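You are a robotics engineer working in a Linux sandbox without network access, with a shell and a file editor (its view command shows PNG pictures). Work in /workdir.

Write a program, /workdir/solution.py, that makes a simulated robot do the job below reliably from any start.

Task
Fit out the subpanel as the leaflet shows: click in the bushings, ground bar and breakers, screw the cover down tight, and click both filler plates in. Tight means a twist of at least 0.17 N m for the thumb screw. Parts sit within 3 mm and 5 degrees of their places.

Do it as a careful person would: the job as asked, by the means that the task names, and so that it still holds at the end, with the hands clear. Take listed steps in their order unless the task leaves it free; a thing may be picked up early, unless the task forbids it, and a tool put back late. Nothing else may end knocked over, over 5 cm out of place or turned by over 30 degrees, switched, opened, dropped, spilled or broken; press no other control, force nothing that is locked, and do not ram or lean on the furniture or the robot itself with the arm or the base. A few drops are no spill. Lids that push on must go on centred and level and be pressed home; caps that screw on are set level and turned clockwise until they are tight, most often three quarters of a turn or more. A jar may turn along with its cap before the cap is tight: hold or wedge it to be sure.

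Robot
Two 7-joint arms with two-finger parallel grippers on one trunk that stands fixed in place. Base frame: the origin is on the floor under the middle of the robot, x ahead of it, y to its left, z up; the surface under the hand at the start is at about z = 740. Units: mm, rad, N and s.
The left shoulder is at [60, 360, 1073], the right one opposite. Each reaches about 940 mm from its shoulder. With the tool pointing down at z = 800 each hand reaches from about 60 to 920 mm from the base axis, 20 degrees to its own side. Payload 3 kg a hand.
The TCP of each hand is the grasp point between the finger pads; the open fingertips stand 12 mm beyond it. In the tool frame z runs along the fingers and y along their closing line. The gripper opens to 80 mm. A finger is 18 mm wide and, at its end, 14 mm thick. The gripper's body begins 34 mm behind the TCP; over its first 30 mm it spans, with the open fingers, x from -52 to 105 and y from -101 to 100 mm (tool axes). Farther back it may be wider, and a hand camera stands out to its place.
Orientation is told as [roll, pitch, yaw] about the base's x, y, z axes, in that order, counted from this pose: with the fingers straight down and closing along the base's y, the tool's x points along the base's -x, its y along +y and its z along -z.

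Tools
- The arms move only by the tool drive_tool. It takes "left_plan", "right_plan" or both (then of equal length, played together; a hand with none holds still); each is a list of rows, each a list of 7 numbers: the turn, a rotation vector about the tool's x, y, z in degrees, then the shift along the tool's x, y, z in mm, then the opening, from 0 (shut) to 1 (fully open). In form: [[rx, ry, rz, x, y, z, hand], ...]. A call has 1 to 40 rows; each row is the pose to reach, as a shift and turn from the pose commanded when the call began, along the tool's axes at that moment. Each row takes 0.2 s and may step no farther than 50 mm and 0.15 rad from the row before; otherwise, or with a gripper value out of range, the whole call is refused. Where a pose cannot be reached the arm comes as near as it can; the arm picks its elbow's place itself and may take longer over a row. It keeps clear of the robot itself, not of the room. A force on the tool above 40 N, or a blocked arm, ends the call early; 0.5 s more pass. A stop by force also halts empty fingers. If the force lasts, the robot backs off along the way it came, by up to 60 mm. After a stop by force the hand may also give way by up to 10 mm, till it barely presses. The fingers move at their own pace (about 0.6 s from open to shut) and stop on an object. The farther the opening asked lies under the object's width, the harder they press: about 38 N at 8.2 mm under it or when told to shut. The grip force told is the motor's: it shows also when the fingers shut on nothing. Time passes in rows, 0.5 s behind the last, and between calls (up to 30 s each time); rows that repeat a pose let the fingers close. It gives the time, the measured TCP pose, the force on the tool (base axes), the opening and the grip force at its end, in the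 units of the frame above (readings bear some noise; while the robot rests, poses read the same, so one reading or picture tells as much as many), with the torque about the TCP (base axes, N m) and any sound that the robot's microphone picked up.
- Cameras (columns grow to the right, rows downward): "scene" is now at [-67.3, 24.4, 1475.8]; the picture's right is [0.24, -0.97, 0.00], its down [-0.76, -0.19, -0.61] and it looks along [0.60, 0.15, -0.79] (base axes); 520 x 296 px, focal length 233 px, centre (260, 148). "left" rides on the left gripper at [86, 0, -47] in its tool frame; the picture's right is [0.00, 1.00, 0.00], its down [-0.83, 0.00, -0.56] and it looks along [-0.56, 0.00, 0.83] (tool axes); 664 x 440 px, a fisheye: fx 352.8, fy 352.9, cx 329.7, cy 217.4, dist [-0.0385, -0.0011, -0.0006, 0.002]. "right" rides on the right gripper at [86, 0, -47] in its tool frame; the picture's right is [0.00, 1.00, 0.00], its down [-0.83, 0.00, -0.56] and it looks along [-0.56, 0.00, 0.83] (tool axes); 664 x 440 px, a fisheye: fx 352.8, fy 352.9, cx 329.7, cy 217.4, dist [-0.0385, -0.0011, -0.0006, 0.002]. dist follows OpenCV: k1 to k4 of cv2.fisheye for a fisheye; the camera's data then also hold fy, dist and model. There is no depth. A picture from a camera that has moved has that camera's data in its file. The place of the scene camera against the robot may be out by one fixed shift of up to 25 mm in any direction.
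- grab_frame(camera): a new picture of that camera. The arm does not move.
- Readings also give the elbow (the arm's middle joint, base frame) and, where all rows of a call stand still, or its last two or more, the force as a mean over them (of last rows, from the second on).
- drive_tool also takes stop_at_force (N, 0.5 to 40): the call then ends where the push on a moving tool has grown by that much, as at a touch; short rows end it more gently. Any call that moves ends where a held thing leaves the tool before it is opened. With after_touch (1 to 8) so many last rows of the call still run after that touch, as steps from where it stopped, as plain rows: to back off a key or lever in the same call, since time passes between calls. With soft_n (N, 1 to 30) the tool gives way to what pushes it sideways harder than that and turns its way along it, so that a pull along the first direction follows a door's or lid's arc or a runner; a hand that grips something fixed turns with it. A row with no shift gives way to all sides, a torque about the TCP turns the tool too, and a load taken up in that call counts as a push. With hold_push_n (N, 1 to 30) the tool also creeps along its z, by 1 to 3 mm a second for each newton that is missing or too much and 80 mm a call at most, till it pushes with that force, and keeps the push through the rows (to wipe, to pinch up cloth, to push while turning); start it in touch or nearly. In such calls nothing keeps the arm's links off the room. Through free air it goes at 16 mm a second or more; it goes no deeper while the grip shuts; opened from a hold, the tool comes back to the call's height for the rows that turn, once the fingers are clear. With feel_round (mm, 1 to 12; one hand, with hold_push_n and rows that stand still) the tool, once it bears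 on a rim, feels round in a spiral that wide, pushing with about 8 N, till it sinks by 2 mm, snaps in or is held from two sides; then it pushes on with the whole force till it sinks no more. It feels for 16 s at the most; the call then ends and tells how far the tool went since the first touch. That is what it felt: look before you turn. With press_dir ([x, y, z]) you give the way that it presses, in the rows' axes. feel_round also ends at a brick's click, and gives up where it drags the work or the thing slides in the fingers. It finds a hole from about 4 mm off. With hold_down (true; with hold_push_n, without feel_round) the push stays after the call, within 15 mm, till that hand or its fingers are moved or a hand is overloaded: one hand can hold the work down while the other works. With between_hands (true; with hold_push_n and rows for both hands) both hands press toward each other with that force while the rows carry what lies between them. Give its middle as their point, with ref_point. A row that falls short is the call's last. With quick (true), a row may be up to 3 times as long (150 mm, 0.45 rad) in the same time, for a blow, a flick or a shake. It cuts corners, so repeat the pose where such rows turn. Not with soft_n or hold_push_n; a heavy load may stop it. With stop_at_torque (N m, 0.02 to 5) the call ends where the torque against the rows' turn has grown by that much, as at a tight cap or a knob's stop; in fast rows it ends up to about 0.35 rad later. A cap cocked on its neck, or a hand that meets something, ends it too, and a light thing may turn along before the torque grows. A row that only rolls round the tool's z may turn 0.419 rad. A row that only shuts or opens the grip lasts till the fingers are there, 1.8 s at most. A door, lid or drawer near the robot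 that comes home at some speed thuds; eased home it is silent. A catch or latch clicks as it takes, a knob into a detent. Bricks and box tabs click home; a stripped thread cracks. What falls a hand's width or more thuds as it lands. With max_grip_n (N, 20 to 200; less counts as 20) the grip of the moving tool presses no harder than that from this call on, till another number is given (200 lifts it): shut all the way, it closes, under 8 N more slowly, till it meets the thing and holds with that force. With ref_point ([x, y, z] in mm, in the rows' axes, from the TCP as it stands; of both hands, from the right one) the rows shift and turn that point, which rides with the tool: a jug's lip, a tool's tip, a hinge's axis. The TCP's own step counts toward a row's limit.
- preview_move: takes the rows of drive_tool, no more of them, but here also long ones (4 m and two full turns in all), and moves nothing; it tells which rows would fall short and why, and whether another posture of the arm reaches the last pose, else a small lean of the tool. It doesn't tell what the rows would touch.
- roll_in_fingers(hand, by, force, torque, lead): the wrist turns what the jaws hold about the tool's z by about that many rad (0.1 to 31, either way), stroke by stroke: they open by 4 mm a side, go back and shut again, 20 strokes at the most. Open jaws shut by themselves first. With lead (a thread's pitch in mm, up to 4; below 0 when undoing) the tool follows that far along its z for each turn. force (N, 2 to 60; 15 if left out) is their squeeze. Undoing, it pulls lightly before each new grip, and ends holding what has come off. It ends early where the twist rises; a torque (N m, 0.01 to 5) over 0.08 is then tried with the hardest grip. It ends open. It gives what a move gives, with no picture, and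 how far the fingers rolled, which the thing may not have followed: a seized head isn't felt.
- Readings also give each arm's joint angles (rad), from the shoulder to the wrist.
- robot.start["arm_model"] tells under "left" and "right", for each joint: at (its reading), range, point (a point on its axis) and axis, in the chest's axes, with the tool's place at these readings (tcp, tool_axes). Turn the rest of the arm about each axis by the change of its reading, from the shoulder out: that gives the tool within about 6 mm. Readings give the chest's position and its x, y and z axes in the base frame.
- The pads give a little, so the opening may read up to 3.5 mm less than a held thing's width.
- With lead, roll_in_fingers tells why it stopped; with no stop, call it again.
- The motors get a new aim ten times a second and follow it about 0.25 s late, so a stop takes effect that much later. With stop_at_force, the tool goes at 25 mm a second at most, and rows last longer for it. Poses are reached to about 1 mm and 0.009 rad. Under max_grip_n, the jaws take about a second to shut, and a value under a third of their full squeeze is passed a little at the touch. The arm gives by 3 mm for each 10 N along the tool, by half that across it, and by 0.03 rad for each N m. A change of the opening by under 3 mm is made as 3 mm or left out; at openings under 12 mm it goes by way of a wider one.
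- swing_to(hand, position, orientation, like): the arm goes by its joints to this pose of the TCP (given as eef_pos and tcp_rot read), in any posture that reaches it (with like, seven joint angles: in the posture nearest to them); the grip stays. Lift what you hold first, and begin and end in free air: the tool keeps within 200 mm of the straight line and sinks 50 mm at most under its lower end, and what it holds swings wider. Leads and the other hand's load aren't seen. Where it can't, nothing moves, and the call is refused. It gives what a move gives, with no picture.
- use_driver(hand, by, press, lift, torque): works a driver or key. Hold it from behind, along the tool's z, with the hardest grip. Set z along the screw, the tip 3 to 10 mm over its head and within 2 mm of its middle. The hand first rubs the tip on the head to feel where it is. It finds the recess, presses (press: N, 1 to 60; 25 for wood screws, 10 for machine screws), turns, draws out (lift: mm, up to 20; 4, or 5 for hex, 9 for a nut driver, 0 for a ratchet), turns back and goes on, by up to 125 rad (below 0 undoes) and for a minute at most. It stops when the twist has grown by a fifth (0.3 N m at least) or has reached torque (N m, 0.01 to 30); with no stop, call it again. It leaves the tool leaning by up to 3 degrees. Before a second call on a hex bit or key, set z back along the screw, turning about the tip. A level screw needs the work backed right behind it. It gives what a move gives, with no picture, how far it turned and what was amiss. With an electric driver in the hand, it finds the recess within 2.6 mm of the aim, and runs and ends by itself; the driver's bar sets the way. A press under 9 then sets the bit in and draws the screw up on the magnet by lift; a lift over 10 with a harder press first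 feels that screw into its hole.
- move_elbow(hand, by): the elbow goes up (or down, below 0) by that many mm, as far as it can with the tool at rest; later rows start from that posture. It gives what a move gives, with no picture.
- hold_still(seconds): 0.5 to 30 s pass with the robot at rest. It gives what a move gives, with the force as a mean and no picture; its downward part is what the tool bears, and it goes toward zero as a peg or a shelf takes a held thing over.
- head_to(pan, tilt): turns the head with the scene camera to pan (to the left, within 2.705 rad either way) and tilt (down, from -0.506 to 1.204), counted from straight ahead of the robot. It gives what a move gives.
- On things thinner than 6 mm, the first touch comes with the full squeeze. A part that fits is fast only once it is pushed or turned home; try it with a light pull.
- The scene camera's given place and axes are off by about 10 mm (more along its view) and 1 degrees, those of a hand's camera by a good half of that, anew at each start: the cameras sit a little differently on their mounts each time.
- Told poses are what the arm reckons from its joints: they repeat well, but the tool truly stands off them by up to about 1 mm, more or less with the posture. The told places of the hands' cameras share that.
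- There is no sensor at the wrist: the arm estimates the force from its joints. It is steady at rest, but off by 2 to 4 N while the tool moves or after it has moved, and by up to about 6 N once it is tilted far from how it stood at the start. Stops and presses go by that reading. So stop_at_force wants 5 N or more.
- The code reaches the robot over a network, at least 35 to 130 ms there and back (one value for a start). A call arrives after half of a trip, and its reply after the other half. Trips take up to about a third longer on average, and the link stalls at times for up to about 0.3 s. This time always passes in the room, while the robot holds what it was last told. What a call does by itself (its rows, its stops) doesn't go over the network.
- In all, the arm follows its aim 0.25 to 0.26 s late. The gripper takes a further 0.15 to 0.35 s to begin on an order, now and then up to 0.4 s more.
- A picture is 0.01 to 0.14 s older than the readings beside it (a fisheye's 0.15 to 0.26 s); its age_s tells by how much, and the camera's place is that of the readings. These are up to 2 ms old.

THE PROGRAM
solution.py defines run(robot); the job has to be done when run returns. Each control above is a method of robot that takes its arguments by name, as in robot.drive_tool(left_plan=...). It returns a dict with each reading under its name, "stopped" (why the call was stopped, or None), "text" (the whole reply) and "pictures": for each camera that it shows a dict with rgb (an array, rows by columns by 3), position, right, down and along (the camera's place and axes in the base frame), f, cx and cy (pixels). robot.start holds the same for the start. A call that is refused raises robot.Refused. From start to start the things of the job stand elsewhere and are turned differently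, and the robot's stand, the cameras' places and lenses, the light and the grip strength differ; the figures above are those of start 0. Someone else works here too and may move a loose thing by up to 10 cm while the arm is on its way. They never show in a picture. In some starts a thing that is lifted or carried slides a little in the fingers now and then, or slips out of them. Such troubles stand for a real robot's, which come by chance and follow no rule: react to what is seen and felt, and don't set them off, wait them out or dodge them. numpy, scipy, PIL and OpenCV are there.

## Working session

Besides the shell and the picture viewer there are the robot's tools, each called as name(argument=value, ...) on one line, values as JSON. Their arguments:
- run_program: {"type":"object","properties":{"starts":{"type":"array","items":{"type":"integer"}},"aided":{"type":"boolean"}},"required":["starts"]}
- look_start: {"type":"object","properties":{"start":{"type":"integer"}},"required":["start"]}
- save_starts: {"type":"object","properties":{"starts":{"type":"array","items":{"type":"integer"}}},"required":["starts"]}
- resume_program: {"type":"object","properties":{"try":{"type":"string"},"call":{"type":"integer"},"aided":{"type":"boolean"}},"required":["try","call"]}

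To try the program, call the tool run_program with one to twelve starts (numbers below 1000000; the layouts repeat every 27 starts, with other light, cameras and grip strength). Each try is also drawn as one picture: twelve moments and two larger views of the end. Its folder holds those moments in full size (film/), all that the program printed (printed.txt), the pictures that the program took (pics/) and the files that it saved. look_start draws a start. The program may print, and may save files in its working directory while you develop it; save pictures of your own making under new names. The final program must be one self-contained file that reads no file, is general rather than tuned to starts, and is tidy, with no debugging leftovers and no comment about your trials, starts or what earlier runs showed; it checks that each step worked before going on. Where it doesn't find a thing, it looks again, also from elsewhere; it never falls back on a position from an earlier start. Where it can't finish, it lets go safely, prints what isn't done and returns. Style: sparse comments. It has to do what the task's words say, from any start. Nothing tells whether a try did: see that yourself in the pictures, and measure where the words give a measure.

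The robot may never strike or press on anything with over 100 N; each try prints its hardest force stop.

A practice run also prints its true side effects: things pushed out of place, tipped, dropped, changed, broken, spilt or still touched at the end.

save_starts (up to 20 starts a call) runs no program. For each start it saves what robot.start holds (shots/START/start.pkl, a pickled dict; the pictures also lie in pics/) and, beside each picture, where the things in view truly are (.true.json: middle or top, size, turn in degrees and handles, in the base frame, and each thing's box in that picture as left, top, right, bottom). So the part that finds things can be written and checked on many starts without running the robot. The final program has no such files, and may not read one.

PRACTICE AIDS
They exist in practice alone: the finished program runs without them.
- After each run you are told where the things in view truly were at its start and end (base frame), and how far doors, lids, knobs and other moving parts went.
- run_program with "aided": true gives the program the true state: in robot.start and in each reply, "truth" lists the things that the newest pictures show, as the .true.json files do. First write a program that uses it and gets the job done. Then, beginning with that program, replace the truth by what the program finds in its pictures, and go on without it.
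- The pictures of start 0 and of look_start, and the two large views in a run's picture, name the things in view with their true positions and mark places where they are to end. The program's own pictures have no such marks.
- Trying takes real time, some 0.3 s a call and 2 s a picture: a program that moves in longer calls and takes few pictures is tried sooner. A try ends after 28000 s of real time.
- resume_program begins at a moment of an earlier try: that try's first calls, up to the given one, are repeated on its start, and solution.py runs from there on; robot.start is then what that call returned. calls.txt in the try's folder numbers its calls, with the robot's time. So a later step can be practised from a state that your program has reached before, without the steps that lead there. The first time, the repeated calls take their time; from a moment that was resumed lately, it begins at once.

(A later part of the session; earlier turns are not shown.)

View /tmp/a.png

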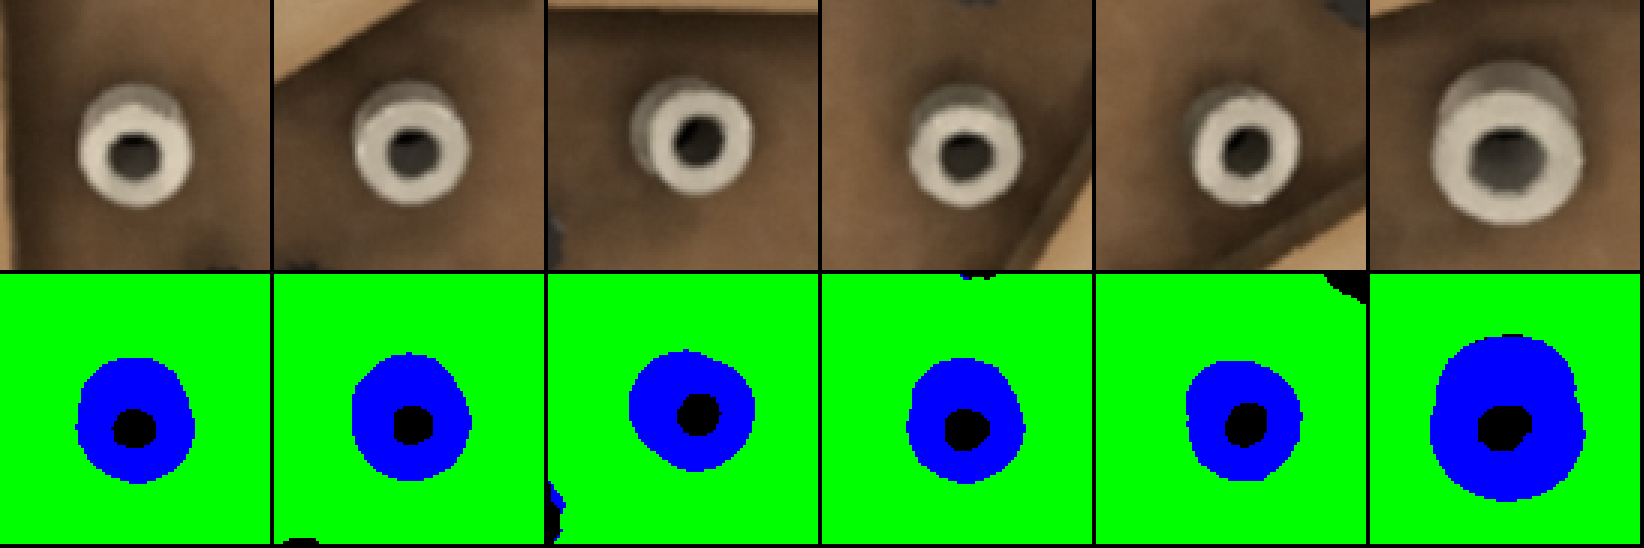

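```bash
cd /workdir && wc -l src/*.py && cat src/a_core.py src/b_models.py
```

```text
   159 src/a_core.py
   200 src/b_models.py
   479 src/c_vision.py
   108 src/d_arm.py
   158 src/e_scene.py
   683 src/f_plan.py
   520 src/g_job.py
  2307 total
"""Fits out a subpanel: bushings, ground bar, breakers, cover, thumb screws and filler plates."""
import collections
import dataclasses
import functools
import itertools

import cv2
import numpy as np
from scipy import ndimage
from scipy.optimize import least_squares
from scipy.spatial import ConvexHull, KDTree
from scipy.spatial.transform import Rotation

X, Y, Z = np.eye(3)
DOWN = np.diag([-1.0, 1.0, -1.0])
DEG = np.pi / 180
TABLE_Z = 740.0


class Trouble(Exception):
    """A step went wrong in a way that a new look and a new plan may mend."""


# ---------------------------------------------------------------- poses

def unit(v):
    v = np.asarray(v, float)
    return v / (np.linalg.norm(v, axis=-1, keepdims=True) + 1e-12)


def pose(R=None, p=(0, 0, 0)):
    T = np.eye(4)
    if R is not None:
        T[:3, :3] = R
    T[:3, 3] = p
    return T


def shift(*p):
    return pose(None, p if len(p) == 3 else p[0])


def turn(axis, angle=1.0):
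    return pose(Rotation.from_rotvec(np.asarray(axis, float) * angle).as_matrix())


def twist(v):
    return pose(Rotation.from_rotvec(v[:3]).as_matrix(), v[3:])


def about(point, T):
    return shift(point) @ T @ shift(-np.asarray(point))


def inv(T):
    return np.linalg.inv(T)


def apply(T, points):
    return np.asarray(points, float) @ np.swapaxes(T[..., :3, :3], -1, -2) + (
        T[..., None, :3, 3] if T.ndim > 2 else T[:3, 3])


def rotvec(T):
    return Rotation.from_matrix(T[..., :3, :3]).as_rotvec()


def apart(A, B):
    """Distance and angle between two poses."""
    return np.linalg.norm(A[:3, 3] - B[:3, 3]), np.linalg.norm(rotvec(inv(A) @ B))


def raised(T, height):
    return shift(0, 0, height) @ T


# ---------------------------------------------------------------- arm kinematics

class Kinematics:
    def __init__(self, model, chest):
        self.at = np.array(model["at"])
        self.low, self.high = np.array(model["range"]).T
        self.points = apply(chest, model["point"])
        self.axes = unit(np.array(model["axis"]) @ chest[:3, :3].T)
        self.tool = chest @ pose(Rotation.from_matrix(np.array(model["tool_axes"]).T).as_matrix(), model["tcp"])
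        self.cross = np.cross(np.eye(3), self.axes[:, None])
        self.sense = np.sign(self.axes[0, 2])

    def forward(self, q):
        """Tool poses, joint points and joint axes for a batch of postures."""
        n = len(q)
        R, p = np.tile(np.eye(3), (n, 1, 1)), np.zeros((n, 3))
        points, axes = np.zeros((n, 7, 3)), np.zeros((n, 7, 3))
        for j, K in enumerate(self.cross):
            points[:, j], axes[:, j] = R @ self.points[j] + p, R @ self.axes[j]
            a = (q[:, j] - self.at[j])[:, None, None]
            R = R @ (np.eye(3) + np.sin(a) * K + (1 - np.cos(a)) * (K @ K))
            p = points[:, j] - R @ self.points[j]
        T = np.tile(np.eye(4), (n, 1, 1))
        T[:, :3, :3], T[:, :3, 3] = R @ self.tool[:3, :3], R @ self.tool[:3, 3] + p
        return T, points, axes

    def refine(self, goals, q, steps=25, roll_freely=False):
        """Damped least squares from the given postures. Returns the postures and which reach their goal."""
        q = q.copy()
        low, high = self.low + 0.12, self.high - 0.12
        low[3] = 0.50
        for step in range(steps + 1):
            T, points, axes = self.forward(q)
            error = np.c_[(goals[:, :3, 3] - T[:, :3, 3]) / 300,
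                          rotvec(goals[:, :3, :3] @ T[:, :3, :3].transpose(0, 2, 1))]
            size = np.linalg.norm(error, axis=1)
            if step == steps or np.all(size < 1e-3):
                break
            J = np.concatenate([np.cross(axes, T[:, None, :3, 3] - points) / 300, axes], axis=2)
            free = np.clip(np.minimum(q - low, high - q) / 0.25, 0.04, 1) * [1, 1, 0.3, 1, 1, 1, 1]
            JW = J * free[:, :, None]
            damping = (1e-4 + 0.05 * size ** 2)[:, None, None] * np.eye(6)
            move = (JW @ np.linalg.solve(J.transpose(0, 2, 1) @ JW + damping, error[:, :, None]))[:, :, 0]
            q += move * np.minimum(1, 0.5 / (np.abs(move).max(1, keepdims=True) + 1e-9))
            if roll_freely:
                q[:, :6] = np.clip(q[:, :6], low[:6], high[:6])
            else:
                q = np.clip(q, low, high)
        if roll_freely:
            middle = (low[6] + high[6]) / 2
            q[:, 6] = (q[:, 6] - middle + np.pi) % (2 * np.pi) - np.pi + middle
        return q, (size < 4e-3) & (q[:, 6] >= low[6]) & (q[:, 6] <= high[6])

    def may_reach(self, goals):
        return np.linalg.norm(goals[:, :3, 3] - 207 * goals[:, :3, 2] - self.points[0], axis=1) < 812

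    def solve(self, goals):
        """Elbow-up postures for a batch of tool poses, and which of them were found."""
        goals = np.asarray(goals).reshape(-1, 4, 4)
        best, found = np.tile(self.at, (len(goals), 1)), np.zeros(len(goals), bool)
        flange = goals[:, :3, 3] - 207 * goals[:, :3, 2] - self.points[0]
        for swivel, wrist in ((0, 0), (0.8, 0.8), (-0.8, -0.8), (0.4, -1.5), (-0.4, 1.5)):
            todo = np.flatnonzero(self.may_reach(goals) & ~found)
            if not len(todo):
                break
            q = np.tile([0, 0.3, swivel, 1.9, wrist, 0.9, 0.0], (len(todo), 1))
            q[:, 0] = self.sense * np.arctan2(flange[todo, 1], flange[todo, 0]) - 0.6 * swivel
            T, _, axes = self.forward(q)
            want, have = goals[todo, :3, 0], T[:, :3, 0]
            q[:, 6] = np.arctan2((np.cross(have, want) * axes[:, 6]).sum(1), (have * want).sum(1))
            q, ok = self.refine(goals[todo], q, roll_freely=True)
            ok &= (self.forward(q)[1][:, 3, 2] > self.points[0, 2] - 130) & (np.abs(q[:, 2]) < 1.9)
            best[todo[ok]], found[todo[ok]] = q[ok], True
        return best, found

    def balls(self, q):
        """Spheres that cover the forearm and wrist, as centres (n, k, 3) and radii (k)."""
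        T, points, axes = self.forward(q)
        elbow, wrist, side = points[:, 3], points[:, 5], axes[:, 5]
        flange = T[:, :3, 3] - 207 * T[:, :3, 2]
        centres = [elbow, 0.7 * elbow + 0.3 * wrist, 0.35 * elbow + 0.65 * wrist, wrist + 50 * side,
                   wrist - 50 * side, flange, flange + 60 * T[:, :3, 2]]
        return np.stack(centres, axis=1), np.array([100, 85, 95, 62, 62, 60, 52.0])


# ---------------------------------------------------------------- shapes

class Solid:
    """A convex piece with one look, its bounding planes and points along its edges."""

    def __init__(self, corners, look, spacing=3.0, facing=None):
        self.corners, self.look, self.facing = np.asarray(corners, float), look, facing
        hull = ConvexHull(self.corners)
        self.faces = self.corners[hull.simplices]
        self.planes = np.unique(hull.equations.round(6), axis=0)
        rows = []
        for f, (simplex, neighbours) in enumerate(zip(hull.simplices, hull.neighbors)):
            for k, g in enumerate(neighbours):
                n, m = hull.equations[f, :3], hull.equations[g, :3]
                if g > f and n @ m < 0.9999:
                    a, b = self.corners[np.delete(simplex, k)]
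                    count = max(1, round(np.linalg.norm(b - a) / spacing))
                    rows += [[a + (b - a) * (i + 0.5) / count, unit(b - a), n, m] for i in range(count)]
        self.edges = np.array(rows)

    def depth(self, points):
        """How far outside the points lie (negative inside)."""
        return (points @ self.planes[:, :3].T + self.planes[:, 3]).max(-1)

    def span(self, origin, direction):
        """Where lines enter and leave the solid; a line misses if it leaves first."""
        rate = direction @ self.planes[:, :3].T
        rate = np.where(np.abs(rate) < 1e-9, 1e-9, rate)
        t = -(origin @ self.planes[:, :3].T + self.planes[:, 3]) / rate
        return np.where(rate < 0, t, -np.inf).max(-1), np.where(rate > 0, t, np.inf).min(-1)

    def skin(self, spacing):
        """The corners, and points about that far apart on the faces."""
        points = []
        for a, b, c in self.faces:
            n = int(2 * max(np.linalg.norm(e) for e in (a - b, b - c, c - a)) / spacing) + 1
            points += [a + (b - a) * i / n + (c - a) * j / n for i in range(n + 1) for j in range(n + 1 - i)]
        points = np.array(points)
        return np.vstack([self.corners, points[np.unique(np.rint(points / spacing), axis=0, return_index=True)[1]]])


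def both(size):
    return (-size, size) if np.isscalar(size) else size


def slab(x, y, z, look="dark", **options):
    return Solid(list(itertools.product(both(x), both(y), both(z))), look, **options)


def drum(radius, z, look="dark", x=0.0, sides=24):
    ring = np.arange(sides) * 2 * np.pi / sides
    return Solid([(x + radius * np.cos(a), radius * np.sin(a), h) for a in ring for h in z], look)


def circle(radius, x, y, z, count=12):
    """Points and tangents along a round mark on a top face."""
    return [((x + radius * np.cos(a), y + radius * np.sin(a), z), (-np.sin(a), np.cos(a), 0))
            for a in np.arange(count) * 2 * np.pi / count]


@dataclasses.dataclass(eq=False)
class Shape:
    name: str
    look: str
    solids: list
    rests: list = ()       # turns that lay it down in other ways than upright
    count: int = 1
    symmetry: int = 1      # like positions in a turn about z
    pinches: list = ()     # where jaws can close on it: middle, closing line and width
    marks: list = ()       # edges of colour on faces that look along z
    flips: list = ()       # turns that keep the outline, but move the badge
    badge: tuple = ()      # points, the way they face, and a measure of their colour

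    def __post_init__(self):
        self.corners = np.vstack([s.corners for s in self.solids])
        self.middle = (self.corners.min(0) + self.corners.max(0)) / 2
        self.radius = np.linalg.norm(self.corners - self.middle, axis=1).max()
        self.round = self.symmetry > 2
        self.alike = np.array([turn(Z, 2 * np.pi * k / self.symmetry) for k in range(self.symmetry)])
        self.marks = np.array(self.marks, float).reshape(-1, 2, 3)
        self.rests = [self.settled(R @ shift(-self.middle), 0) for R in (np.eye(4), *self.rests)]

    def settled(self, T, z):
        return raised(T, z - apply(T, self.corners)[:, 2].min())

    def depth(self, points):
        return np.min([s.depth(points) for s in self.solids], axis=0)

    def shown(self, T):
        """The solids whose look can be relied on; bare metal mirrors the table, except on top."""
        return [s for s in self.solids if s.look != "mirror" and (s.facing is None or T[2, :3] @ s.facing > 0.6)]

    def skin(self):
        return np.vstack([s.skin(max(5.0, self.radius / 12)) for s in self.solids])


def chroma(colours):
    return 1 - colours.min(-1) / (colours.max(-1) + 12)


def greenness(colours):
    return colours @ [-3, 3, 0] / (colours.sum(-1) + 30)


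def coolness(colours):
    return colours @ [-3, 0, 3] / (colours.sum(-1) + 30)


def breaker_shape(name, half, count):
    solids = [slab(half, 38, (0, 41)), slab(half, 21, (41, 53)), slab(half - 2.5, 4.5, (53, 66), "toggle")]
    pinches = [((0, 0, 48), Y, 42)] + [((0, y, 20.5), Z, 41) for y in (-32, 32)]
    pinches += [((0, y, z), X, 2 * half) for y, z in ((0, 40), (0, 25), (-25, 30), (25, 30))]
    label = np.array([(x * (half - 4), y, 53.3) for x in (-1, 0, 1) for y in (-18, -15, -12, -9)])
    rests = [turn(Y, 90 * DEG), turn(Y, -90 * DEG), turn(X, 90 * DEG), turn(X, -90 * DEG)]
    return Shape(name, "dark", solids, rests, count, pinches=pinches, flips=[turn(Z, np.pi)], badge=(label, Z, chroma))


def bar_shape():
    screws = np.arange(-45, 46, 15)
    solids = [slab(55, 5, (0, 14), "mirror"), *(drum(3.5, (14, 16), "mirror", x, 8) for x in screws),
              slab(55, 5, (13.5, 14), "pale", facing=Z), slab(55, 5, (0, 0.5), "pale", facing=-Z),
              slab(55, (4.5, 5), (0, 14), "pale", facing=Y), slab(55, (-5, -4.5), (0, 14), "pale", facing=-Y)]
    pinches = [((x, 0, 8), line, width) for x in screws for line, width in ((Y, 10), (Z, 16))]
    return Shape("ground bar", "pale", solids, [turn(X, 90 * DEG), turn(X, np.pi)], 1, 2, pinches,
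                 marks=[mark for x in screws for mark in circle(3.5, x, 0, 16.01, 8)],
                 flips=[about((0, 0, 7), turn(X, np.pi))],
                 badge=(np.array([(x, 0, 16.01) for x in screws]), None, greenness))


CORNERS = [(-144, 83), (144, -83), (144, 83), (-144, -83)]
KNOCKOUTS = [(x, 71) for x in (-90, -30, 30, 90)]
SLOTS = np.arange(12) * 19 - 104.5


def box_shape():
    marks = [((x + 9.5, y, 27), Y) for x in SLOTS[[1, 3, 4, 5, 6, 7, 8, 9]] for y in (-52.5, -51, -49.5, -48)]
    marks += [mark for x, y in KNOCKOUTS for mark in circle(11, x, y, 10.5, 16)]
    marks += [mark for x, y in CORNERS for mark in circle(3.5, x, y, 69.01)]
    return Shape("box", "grey", [slab(160, 100, (0, 69), "grey", spacing=6), slab(176, 11, (0, 2.5), "mirror")], marks=marks)


NARROW, WIDE = breaker_shape("breaker", 9, 6), breaker_shape("double breaker", 18.5, 2)
BAR, BOX = bar_shape(), box_shape()
BUSHING = Shape("bushing", "pale", [drum(13.7, (6, 23), "pale"), drum(10.5, (0, 6), "pale"), drum(7, (0, 23), "hole")],
                [turn(X, np.pi), turn(X, 90 * DEG)], 4, 24, [((0, 0, 15), X, 27.4)])
SCREW = Shape("thumb screw", "dark", [drum(12, (18, 30)), drum(7, (14, 18), "grey", sides=12),
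                                      drum(2.5, (0, 14), "grey", sides=8)],
              [turn(X, np.pi), turn(X, 90 * DEG)], 4, 24, [((0, 0, 24), X, 24)],
              flips=[about((0, 0, 24), turn(Y, np.pi))],
              badge=(np.array([(0, 0, z) for z in (5, 8, 11, 14, 16)]), None, coolness))
FILLER = Shape("filler plate", "dark", [slab(9, 24, (5.5, 7.5)), slab(8.5, 21, (0, 5.5)), slab(2.5, 12, (7.5, 21.5))],
               [turn(Y, 115 * DEG), turn(Y, 85 * DEG), turn(Y, np.pi)], 2, 2,
               [((0, 0, 15), Y, 24), ((0, 0, 15), X, 5), ((0, 0, 5), Y, 48), ((0, 0, 5), X, 18)])
COVER = Shape("cover", "grey", [slab(164, 104, (0, 10), "grey", spacing=6), slab(114.5, 22, (0, 10), "hole", spacing=9),
                                slab(40, (-51, -37), (10, 38))],
              marks=[mark for x, y in CORNERS for mark in circle(3.5, x, y, 10.01)])
PARTS = [WIDE, NARROW, BAR, BUSHING, SCREW, FILLER]


class Thing:
    def __init__(self, shape, T, colour=None, share=1.0):
        self.shape, self.T, self.colour, self.share = shape, T, colour, share

    @property
    def middle(self):
        return apply(self.T, self.shape.middle)

    @property
    def name(self):
        return f"{self.colour} {self.shape.name}" if self.colour else self.shape.name

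    def depth(self, points):
        return self.shape.depth(apply(inv(self.T), points))

    def overlaps(self, other, by=3.0):
        if np.linalg.norm(self.middle - other.middle) > self.shape.radius + other.shape.radius:
            return False
        return any(b.depth(apply(a.T, np.vstack([a.shape.skin, a.shape.middle]))).min() < -by
                   for a, b in ((self, other), (other, self)))


# The hand in its tool frame: body, the block behind it, camera, camera stalk and wrist.
HAND = [Solid([(x * half, y * 101, z) for x in (-1, 1) for y in (-1, 1) for half, z in ((21, -34), (27, -60), (27, -110))],
              "hand"),
        slab((-52, -20), 17, (-82, -44)), slab((78, 110), 16, (-82, -47)),
        Solid([(x, y, z + dz) for x, z in ((26, -94), (80, -70)) for y in (-12, 12) for dz in (-12, 12)], "hand"),
        drum(45, (-170, -100), sides=12)]


@functools.lru_cache(None)
def finger_solids(gap):
    solids = []
    for side in (1, -1):
        for sections in (((12, 9, 14), (-6, 9, 14)), ((-6, 9, 14), (-20, 10.5, 26), (-40, 10.5, 26))):
            solids.append(Solid([(x * half, side * (gap / 2 + y), z) for z, half, thick in sections
                                 for x in (-1, 1) for y in (0, thick)], "finger", 10))
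    return solids
```

```bash
cd /workdir && cat src/c_vision.py
```

```text
# ---------------------------------------------------------------- pictures

CAMERA = pose(Rotation.from_matrix([[0, -0.8272, -0.562], [1, 0, 0], [0, -0.562, 0.8272]]).as_matrix(), (86, 0, -47))


def sample(image, pixels, border=0):
    flat = np.asarray(pixels, np.float32).reshape(-1, pixels.shape[-2] if pixels.ndim > 2 else 1, 2)
    values = cv2.remap(image, flat, None, cv2.INTER_LINEAR, borderValue=border)
    return values.reshape(pixels.shape[:-1] + image.shape[2:])


def grow(mask, radius):
    disc = cv2.getStructuringElement(cv2.MORPH_ELLIPSE, (2 * abs(radius) + 1,) * 2)
    return (cv2.dilate if radius > 0 else cv2.erode)(mask.astype(np.uint8), disc) > 0


class View:
    """A hand camera's fisheye picture, its place, and which pixels look like what."""

    def __init__(self, picture, tool, gap, mount):
        self.rgb = np.asarray(picture["rgb"])
        axes = Rotation.from_matrix(np.c_[picture["right"], picture["down"], picture["along"]])
        self.told = pose(axes.as_matrix(), picture["position"])
        self.focal = np.array([picture["f"], picture["fy"]])
        self.centre = np.array([picture["cx"], picture["cy"]])
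        self.dist = np.array(picture["dist"])
        self.tool, self.gap = tool, gap
        self.mount(mount)
        self.classify()

    def mount(self, correction):
        self.T = self.told @ twist(correction)
        self.eye = self.T[:3, 3]

    def stretch(self, angle):
        k, a2 = self.dist, angle * angle
        return 1 + a2 * (k[0] + a2 * (k[1] + a2 * (k[2] + a2 * k[3])))

    def project(self, points):
        q = (points - self.eye) @ self.T[:3, :3]
        r = np.hypot(q[..., 0], q[..., 1]) + 1e-9
        angle = np.minimum(np.arctan2(r, q[..., 2]), 1.6)
        return q[..., :2] * (angle * self.stretch(angle) / r)[..., None] * self.focal + self.centre

    def on_plane(self, pixels, z):
        d = (pixels - self.centre) / self.focal
        angle = seen = np.hypot(d[:, 0], d[:, 1]) + 1e-9
        for _ in range(6):
            angle = seen / self.stretch(angle)
        rays = np.c_[d * (np.sin(angle) / seen)[:, None], np.cos(angle)] @ self.T[:3, :3].T
        return self.eye + rays * ((z - self.eye[2]) / rays[:, 2:])

    def cover(self, solids, T):
        """The pixels that the solids take up."""
        mask = np.zeros(self.rgb.shape[:2], np.uint8)
        for solid in solids:
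            pixels = self.project(apply(T, np.vstack([solid.corners, solid.edges[::2, 0]])))
            cv2.fillConvexPoly(mask, cv2.convexHull((pixels * 8).astype(np.int32)), 1, shift=3)
        return mask > 0

    def classify(self):
        image = cv2.GaussianBlur(self.rgb.astype(np.float32), (0, 0), 0.7)
        rows, columns = np.indices(image.shape[:2])
        self.valid = np.hypot(columns - self.centre[0], rows - self.centre[1]) < 1.02 * self.focal[0]
        self.valid[:2] = self.valid[-2:] = self.valid[:, :2] = self.valid[:, -2:] = False
        self.valid &= ~grow(self.cover(finger_solids(round(self.gap)), self.tool), 14)
        r, g, b = np.moveaxis(image, 2, 0)
        total = r + g + b
        warmth = (r - b) / (total + 10)
        yellowness = (2 * g - r - b) / (total + 10)
        brown = self.valid & (warmth > 0.09) & (warmth < 0.3) & (np.abs(yellowness) < 0.07)
        usual, tint, self.level = 0.17, 0.0, 330.0
        if brown.sum() > 3000:
            usual, tint, self.level = (np.median(values[brown]) for values in (warmth, yellowness, total))
        warm = warmth > usual - 0.07 + np.clip(0.55 - total / self.level, 0, 0.3) * 0.4
        toggle = (warmth > usual + 0.12) | warm & (yellowness > tint + 0.06) & (total > 0.6 * self.level)
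        toggle |= (chroma(image) > 0.3) & ((g > 1.15 * r) | (b > 1.25 * r))
        toggle |= warm & grow(grow(grow(grow(toggle, -1), 1), 5), -5)
        self.looks = {
            "table": warm & ~toggle,
            "bare": grow(warm & ~toggle, -1),
            "toggle": toggle,
            "dark": ~warm & ~toggle & (total < 0.7 * self.level),
            "pale": ~warm & ((total > 0.7 * self.level) & ~toggle | (g > 1.1 * r) & (g > 1.1 * b)),
            "grey": ~warm,
        }
        for mask in self.looks.values():
            mask &= self.valid
        self.image = image * (330 / self.level)


class Grid:
    """Square cells over a part of the table."""

    def __init__(self, low, high, cell):
        self.low, self.cell = np.asarray(low, float)[:2], cell
        self.shape = tuple(np.ceil((np.asarray(high)[:2] - self.low) / cell).astype(int) + 1)

    @functools.lru_cache(8)
    def points(self, z):
        xy = np.moveaxis(np.indices(self.shape), 0, -1) * self.cell + self.low
        return np.dstack([xy, np.full(self.shape, z)])

    def place(self, i, j):
        return self.low + self.cell * np.array([i, j])

    def read(self, values, points):
        index = np.rint((points[..., :2] - self.low) / self.cell).astype(int)
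        return values[np.clip(index[..., 0], 0, self.shape[0] - 1), np.clip(index[..., 1], 0, self.shape[1] - 1)]


def peak(scores):
    """The best score's place, to a fraction of a cell, or None if it lies on the border."""
    i, j = np.unravel_index(scores.argmax(), scores.shape)
    if min(i, j) == 0 or i == scores.shape[0] - 1 or j == scores.shape[1] - 1:
        return None
    lines = scores[i - 1:i + 2, j], scores[i, j - 1:j + 2]
    return np.array([i, j]) + [0.5 * (a - c) / (a - 2 * b + c - 1e-9) for a, b, c in lines]


def match_table(views, grid, reach, half=16):
    """Patches of the table's grain that two views share: rows of both views' numbers and pixels."""
    grain, clear = [], []
    for view in views:
        pixels = view.project(grid.points(TABLE_Z))
        grey = np.log(sample(view.image, pixels).sum(2) + 10)
        grain.append(cv2.GaussianBlur(grey, (0, 0), 1.0) - cv2.GaussianBlur(grey, (0, 0), 4.5))
        bare = sample(view.looks["table"].astype(np.float32), pixels) > 0.5
        bare &= np.linalg.norm(grid.points(TABLE_Z)[..., :2] - view.eye[:2], axis=2) < 1.3 * (view.eye[2] - TABLE_Z)
        clear.append(grow(bare & (np.abs(grain[-1]) < 0.08), -half - 7))
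    rows, edge = [], half + reach
    for a, b in itertools.combinations(range(len(views)), 2):
        shared = (clear[a] & clear[b])[edge:-edge:half, edge:-edge:half]
        for i, j in np.argwhere(shared) * half + edge:
            scores = cv2.matchTemplate(grain[b][i - edge:i + edge + 1, j - edge:j + edge + 1],
                                       grain[a][i - half:i + half + 1, j - half:j + half + 1], cv2.TM_CCOEFF_NORMED)
            found = peak(scores)
            if found is not None and scores.max() > 0.7:
                here, there = grid.place(i, j), grid.place(*(found - reach + (i, j)))
                rows.append([a, b, *views[a].project(np.r_[here, TABLE_Z]), *views[b].project(np.r_[there, TABLE_Z])])
    return np.array(rows).reshape(-1, 6)


def calibrate(views, grid):
    """How the camera really sits on its hand, from the table's grain in overlapping views."""
    correction = np.zeros(6)
    for reach in (24, 8, 5):
        rows = match_table(views, grid, reach)

        def misfit(guess):
            ends = np.zeros((2, len(rows), 3))
            for k, view in enumerate(views):
                view.mount(guess)
                for side in (0, 1):
                    mine = rows[:, side] == k
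                    ends[side, mine] = view.on_plane(rows[mine, 2 + 2 * side:4 + 2 * side], TABLE_Z)
            return np.r_[(ends[0] - ends[1])[:, :2].ravel(), guess / [0.02, 0.02, 0.02, 10, 10, 10]]

        fit = least_squares(misfit, correction, loss="cauchy", f_scale=reach / 10, x_scale="jac")
        correction = fit.x
        error = np.median(np.abs(misfit(correction)))
    return correction, len(rows), error


# ---------------------------------------------------------------- fitting shapes to pictures

def hidden_by(solids, eye, points):
    """Which points lie behind the solids as seen from the eye."""
    hidden = np.zeros(len(points), bool)
    for solid in solids:
        enter, leave = solid.span(eye, points - eye)
        hidden |= enter < np.minimum(leave, 1)
    return hidden


def outline(shape, T, eye):
    """Points on a shape's outline and on its marks as seen from the eye, the directions across them,
    and which of them are marks."""
    eye = apply(inv(T), eye)
    solids = shape.shown(T)
    p, tangent = shape.marks.transpose(1, 0, 2)
    seen = unit(eye - p)[:, 2] > 0.35
    if shape is BOX:
        rim = p + (eye - p) * ((69 - p[:, 2]) / (eye[2] - p[:, 2]))[:, None]
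        seen &= (np.abs(rim[:, :2]) < (155, 95)).all(1)
    points, across = [p[seen]], [unit(np.cross(tangent, p - eye))[seen]]
    for solid in solids:
        if solid.look != shape.look:
            continue
        p, tangent, n, m = solid.edges.transpose(1, 0, 2)
        rim = ((p - eye) * n).sum(1) * ((p - eye) * m).sum(1) < 0
        p, out = p[rim], unit(np.cross(tangent[rim], p[rim] - eye))
        out *= np.sign((out * (n + m)[rim]).sum(1))[:, None]
        bare = ~hidden_by([s for s in solids if s is not solid], eye, eye + 2 * (p + 0.7 * out - eye))
        points.append(p[bare])
        across.append(out[bare])
    points = np.vstack(points)
    return apply(T, points), np.vstack(across) @ T[:3, :3].T, np.arange(len(points)) < seen.sum()


def find_edges(shape, T, view, reach, taken):
    """For each point of the outline: the point, the direction across, how far that way the picture has
    the edge (nan if it has none), the size of a pixel there, and whether anything is in the way."""
    points, across, mark = outline(shape, T, view.eye)
    if len(points):
        seen = (sample(view.valid.view(np.uint8), view.project(points)) > 0) & (~mark | (reach <= 4))
        points, across, mark = points[seen], across[seen], mark[seen] | (shape is BAR)
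    if not len(points):
        return np.zeros((0, 9))
    pixel = np.linalg.norm(points - view.eye, axis=1) / view.focal[0]
    count = int(reach / (0.5 * pixel.mean())) + 8
    offsets = 0.5 * pixel[:, None] * np.arange(-count, count + 1)
    pixels = view.project(points[:, None] + offsets[..., None] * across[:, None])
    change = np.gradient(ndimage.gaussian_filter1d(sample(view.image, pixels), 1.0, axis=1), axis=1)
    rise = np.where(mark[:, None], np.linalg.norm(change, axis=2) / 3, change[..., 0] - change[..., 2])
    table = sample(view.looks["table"].view(np.uint8), pixels) > 0
    inside = sample(view.looks["grey"].view(np.uint8), pixels) > 0
    covered = sample(taken[view].view(np.uint8), pixels)[:, count] > 0
    crest = np.zeros(rise.shape, bool)
    crest[:, 5:-5] = ((rise[:, 5:-5] >= rise[:, 4:-6]) & (rise[:, 5:-5] > rise[:, 6:-4])
                      & (mark[:, None] | table[:, 10:] & inside[:, :-10]))
    merit = rise * crest / (1 + (offsets / (reach + pixel[:, None])) ** 2)
    k, rows = np.clip(merit.argmax(1), 1, 2 * count - 1), np.arange(len(points))
    a, b, c = rise[rows, k - 1], rise[rows, k], rise[rows, k + 1]
    found = offsets[rows, k] + 0.25 * pixel * (a - c) / np.minimum(a - 2 * b + c, -1e-6)
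    return np.c_[points, across, np.where(crest[rows, k] & (b > 1.0) & ~covered, found, np.nan), pixel, covered]


PLANAR, LEVEL, FREE = np.eye(6)[:, 2:5], np.eye(6)[:, 2:], np.eye(6)


def fit(shape, T, taken, freedom=PLANAR, reaches=(6, 3, 1.5)):
    """Moves a shape till its outline lies on the edges in the views, which map to the pixels that other
    things take up. Returns the pose and the share of the outline that then lies on an edge."""
    share = 0.0
    for reach in reaches:
        rows = np.vstack([np.zeros((0, 9))] + [find_edges(shape, T, view, reach, taken) for view in taken])
        good = rows[np.isfinite(rows[:, 6])]
        if len(good) < 8:
            return T, 0.0
        middle, gap, pixel = apply(T, shape.middle), good[:, 6], good[:, 7]
        A = np.c_[np.cross(good[:, :3] - middle, good[:, 3:6]), good[:, 3:6]] @ freedom
        steady = freedom.T @ np.diag([shape.radius ** 2] * 3 + [1] * 3) @ freedom * (8 if shape.round else 1)
        A, steady = np.c_[A, pixel], np.pad(steady * 0.3, (0, 1)) + np.diag([0] * len(steady) + [30])
        step = np.zeros(A.shape[1])
        for scale in (1, 0.7, 0.5, 0.35, 0.35):
            weight = 1 / (1 + ((gap - A @ step) / (scale * max(reach * 0.6, 1.2))) ** 2) ** 2 / (0.3 + pixel) ** 2
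            step = np.linalg.solve(A.T @ (A * weight[:, None]) + steady, A.T @ (weight * gap))
        T = about(middle, twist(freedom @ step[:-1])) @ T
        share = np.sum(np.abs(gap - A @ step) < 0.5 + 0.7 * pixel) / np.sum(1 - 0.8 * rows[:, 8])
    return T, share


def agreement(shape, T, taken):
    """How much of the views a shape explains that nothing else does (mm² a view), which share
    of its pixels that is, and which share shows bare table."""
    sums = np.zeros(4)
    solids = shape.shown(T)
    main = [s for s in solids if s.look == shape.look]
    for view, other in taken.items():
        eye = apply(inv(T), view.eye)
        masks = {shape.look: view.cover(main, T)}
        for solid in solids:
            if solid.look != shape.look:
                mask = view.cover([solid], T)
                if solid.look != "hole" and hidden_by(main, eye, solid.corners).mean() > 0.7:
                    mask &= ~masks[shape.look]
                masks[shape.look] &= ~mask
                masks[solid.look] = mask | masks.get(solid.look, False)
        area = (np.linalg.norm(eye - shape.middle) / view.focal[0]) ** 2
        for look, mask in masks.items():
            if look != "hole":
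                at = np.flatnonzero(mask & view.valid)
                free = ~other.flat[at]
                stress = 3 if look == "toggle" else 1
                sums += area * stress * np.array([len(at), free.sum(), (view.looks[look].flat[at] & free).sum(),
                                                  (view.looks["bare"].flat[at] & free).sum()])
    whole, free, new, bare = sums
    free = 0.75 * free + 0.25 * whole + 1e-6
    return (new - 2 * bare) / max(len(taken), 1), new / free, bare / free


def taken_by(things, views):
    """For each view, the pixels that the things take up."""
    taken = {view: np.zeros(view.valid.shape, bool) for view in views}
    for view, thing in itertools.product(views, things):
        way = thing.middle - view.eye
        if way @ view.T[:3, 2] > 0.2 * np.linalg.norm(way):
            taken[view] |= view.cover(thing.shape.solids, thing.T)
    return {view: grow(mask, 2) for view, mask in taken.items()}


def views_of(taken, thing, most=7):
    """The nearest of the views that look down on a thing and have much of it clear."""
    points, merit = apply(thing.T, thing.shape.skin[::5]), {}
    for view, other in taken.items():
        way = view.eye - thing.middle
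        if np.hypot(*way[:2]) < 1.5 * way[2]:
            clear = sample((view.valid & ~other).view(np.uint8), view.project(points)).mean()
            if clear > 0.3:
                merit[view] = clear / np.linalg.norm(way)
    return {view: taken[view] for view in sorted(merit, key=merit.get, reverse=True)[:most]}


def badge_score(shape, T, taken):
    """How strongly the views show the badge's colour where this pose puts it, and on how much ground."""
    points, facing, measure = shape.badge
    total = weights = 1e-9
    for view, other in taken.items():
        eye, pixels = apply(inv(T), view.eye), view.project(apply(T, points))
        weight = (sample((view.valid & ~other).view(np.uint8), pixels) > 0) * (300 / np.linalg.norm(eye)) ** 2
        weight *= ~hidden_by([s for s in shape.solids if s.look != "grey"], eye, points)
        if facing is not None:
            weight *= np.clip(unit(eye - points) @ facing - 0.15, 0, 1)
        total, weights = total + weight @ measure(sample(view.image, pixels)), weights + weight.sum()
    return total / weights, weights / len(points)


def toggle_colour(thing, views):
    """The name of a breaker's toggle colour, or None if too little of it shows."""
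    toggle = [s for s in thing.shape.solids if s.look == "toggle"]
    pixels = np.vstack([view.image[view.cover(toggle, thing.T) & grow(view.looks["toggle"], -1)] for view in views])
    if len(pixels) < 8:
        return None
    r, g, b = np.median(pixels / pixels.sum(1, keepdims=True), axis=0)
    if b > max(r, g):
        return "blue"
    if g > 1.15 * r:
        return "green"
    if thing.shape is WIDE:
        return "orange"
    return "red" if g - b < 0.35 * (r - b) else "yellow"


def inspect(thing, taken):
    """Settles what an outline leaves open: which way round a thing lies, and a breaker's colour."""
    shape = thing.shape
    if shape.round and abs(thing.T[2, 2]) < 0.9:
        thing.T = thing.T @ turn(Z, -np.arctan2(thing.T[2, 0], thing.T[2, 1]))
    foot = apply(thing.T, shape.corners)[:, 2].min()
    for flip in shape.flips:
        other = shape.settled(thing.T @ flip, foot)
        if abs(other[2, 3] - (thing.T @ flip)[2, 3]) < 2.5:
            (now, ground), (then, other_ground) = (badge_score(shape, T, taken) for T in (thing.T, other))
            if other_ground > 0.05 and then > (now + 0.02 if ground > 0.05 else 0.2):
                thing.T = other
            elif ground > 0.05 > other_ground and now < 0.05 and shape is BAR:
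                thing.T = other
    if shape in (NARROW, WIDE):
        thing.colour = toggle_colour(thing, taken) or thing.colour


# ---------------------------------------------------------------- finding things

def votes(views, points, masks):
    """For points in space: the weight of the views that show them (first mask), and the share with each
    further mask set."""
    sums = 0
    for view in views:
        way = view.eye - points
        steep = np.hypot(way[..., 0], way[..., 1]) < 1.5 * way[..., 2]
        layers = np.dstack(masks(view)).astype(np.float32)
        weight = steep * 300 / np.linalg.norm(way, axis=-1)
        sums = sums + sample(layers * layers[..., :1], view.project(points)) * weight[..., None]
    return sums[..., 0], *np.moveaxis(sums[..., 1:] / (sums[..., :1] + 0.2), -1, 0)


LEVELS = {"dark": (4, 13, 25, 45), "grey": (4, 13, 25, 45), "pale": (5, 9.5, 13.5, 21)}


@functools.lru_cache(None)
def templates(shape, cell):
    """For each way of resting: the poses at the origin, their sections at the levels, and the same with a rim."""
    n = int(shape.radius / cell) + 4
    cells = np.stack([Grid((-n * cell,) * 2, (n * cell,) * 2, cell).points(z) for z in LEVELS[shape.look]], axis=2)
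    sets = []
    for rest in shape.rests:
        points = apply(inv(rest), cells)
        depth = shape.depth(points)
        inside = (depth < 0).astype(np.float32)
        for solid in shape.solids:
            if solid.look in ("toggle", "hole"):
                inside[solid.depth(points) < 0.5] = 0
        rimmed = inside - np.float32(0.25) * ((depth > 0.7 * cell) & (depth < 2.2 * cell))
        yaws = np.arange(0, 360, 360 if shape.round and abs(rest[2, 2]) > 0.9 else 10 if shape.radius < 55 else 5)
        warps = [cv2.getRotationMatrix2D((n, n), float(yaw), 1) for yaw in yaws]
        sets.append(([turn(Z, yaw * DEG) @ rest for yaw in yaws],
                     *([cv2.warpAffine(layers, M, (2 * n + 1,) * 2) for M in warps] for layers in (inside, rimmed))))
    return n, sets


def candidates(shape, evidence, grid, window):
    """Resting poses, within a window of the grid, in which the shape fills what the views leave uncarved."""
    n, sets = templates(shape, grid.cell)
    rows, columns = window
    crop = np.pad(evidence, ((n, n), (n, n), (0, 0)))[rows.start:rows.stop + 2 * n, columns.start:columns.stop + 2 * n]
    found = []
    for poses, insides, rimmed in sets:
        volume = insides[0].sum()
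        if evidence[window].clip(0).sum() < 0.3 * volume:
            continue
        scores = np.array([cv2.matchTemplate(crop, kernel, cv2.TM_CCORR) for kernel in rimmed])
        least = (0.2 if shape is BAR else 0.4) * volume
        tops = (scores == ndimage.maximum_filter(scores, (5, 7, 7), mode="wrap")) & (scores > least)
        for k, i, j in np.argwhere(tops):
            if (crop[i:i + 2 * n + 1, j:j + 2 * n + 1] * insides[k]).sum() > 0.4 * least:
                T = shift(*grid.place(rows.start + i, columns.start + j), TABLE_Z) @ poses[k]
                found.append((scores[k, i, j], Thing(shape, T)))
    return found


def detect(views, grid, shapes, known, allowed):
    """The things of these shapes that rest on the grid's part of the table, besides the known ones."""
    taken = taken_by(known, views)
    options, things = [], []
    for look in sorted({shape.look for shape in shapes}):
        layers = []
        for z in LEVELS[look]:
            _, bare, alike = votes(views, grid.points(TABLE_Z + z),
                                   lambda view: (view.valid & ~taken[view], view.looks["table"], view.looks[look]))
            carved = (1.5 if look == "pale" else 3) * np.clip(2.5 * bare - 0.15, 0, 1)
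            layers.append(np.minimum(1, 2.2 * alike) * allowed - carved)
        evidence = np.dstack(layers).astype(np.float32)
        blobs = ndimage.label(grow(grow(evidence[..., :3].max(2) > 0.45, -1), 4))[0]
        for window, shape in itertools.product(ndimage.find_objects(blobs), shapes):
            options += candidates(shape, evidence, grid, window) if shape.look == look else []
    options.sort(key=lambda option: -option[0])

    def accept(thing):
        if agreement(thing.shape, thing.T, views_of(taken, thing))[1] > 0.45:
            if not any(thing.overlaps(other) for other in known + things):
                things.append(thing)
                for view, mask in taken_by([thing], views).items():
                    taken[view] |= mask
                options[:] = [c for c in options if thing.depth(c[1].middle) > 0]

    doubtful = []
    while options:
        top, first = options[0]
        rivals = [c for c in options if c[0] > 0.45 * top
                  and np.linalg.norm((c[1].middle - first.middle)[:2]) < 0.6 * first.shape.radius][:16]
        options[:] = [c for c in options if c not in rivals]
        seen_in, merits = views_of(taken, first), {}
        for _, thing in rivals if len(seen_in) > 1 else ():
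            if agreement(thing.shape, thing.T, dict(list(seen_in.items())[:3]))[1] < 0.3:
                continue
            thing.T, thing.share = fit(thing.shape, thing.T, seen_in, reaches=(2.5 * grid.cell, 1.5 * grid.cell, 1.5))
            gain, new, bare = agreement(thing.shape, thing.T, seen_in)
            if DEBUG: print('   ', thing.name, thing.T[2, :3], thing.middle, round(thing.share, 2), round(gain), round(new, 2), round(bare, 2))
            if thing.share > 0.33 and new > 0.45 and bare < 0.17 and grid.read(allowed, thing.middle):
                if not any(thing.overlaps(other) for other in known + things):
                    merits[thing] = gain * thing.share ** 1.5
        if merits and max(merits, key=merits.get).share > 0.5:
            accept(max(merits, key=merits.get))
        else:
            doubtful += merits
    for thing in sorted(doubtful, key=lambda t: -t.share - t.shape.radius / 300):
        accept(thing)
    for thing in things:
        polish(thing, views, known + things)
    return things


def polish(thing, views, things):
    """Fits a thing again among its neighbours, and lets it lean or stand higher if the views insist."""
    near = [t for t in things if t is not thing and np.linalg.norm(t.middle - thing.middle) < t.shape.radius + 150]
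    seen_in = views_of(taken_by(near, views), thing)
    if not seen_in:
        return
    thing.T, thing.share = fit(thing.shape, thing.T, seen_in, reaches=(3, 1.5))
    if thing.shape in PARTS and thing.share < 0.85:
        T, share = fit(thing.shape, thing.T, seen_in, FREE, (5, 4, 3, 2, 1.5))
        moved = apply(T, thing.shape.corners)[:, 2] - apply(thing.T, thing.shape.corners)[:, 2]
        if share > thing.share + 0.12 and moved.max() > 2.5 and moved.min() > -2.5:
            thing.T, thing.share = T, share
    inspect(thing, seen_in)
DEBUG=0
```

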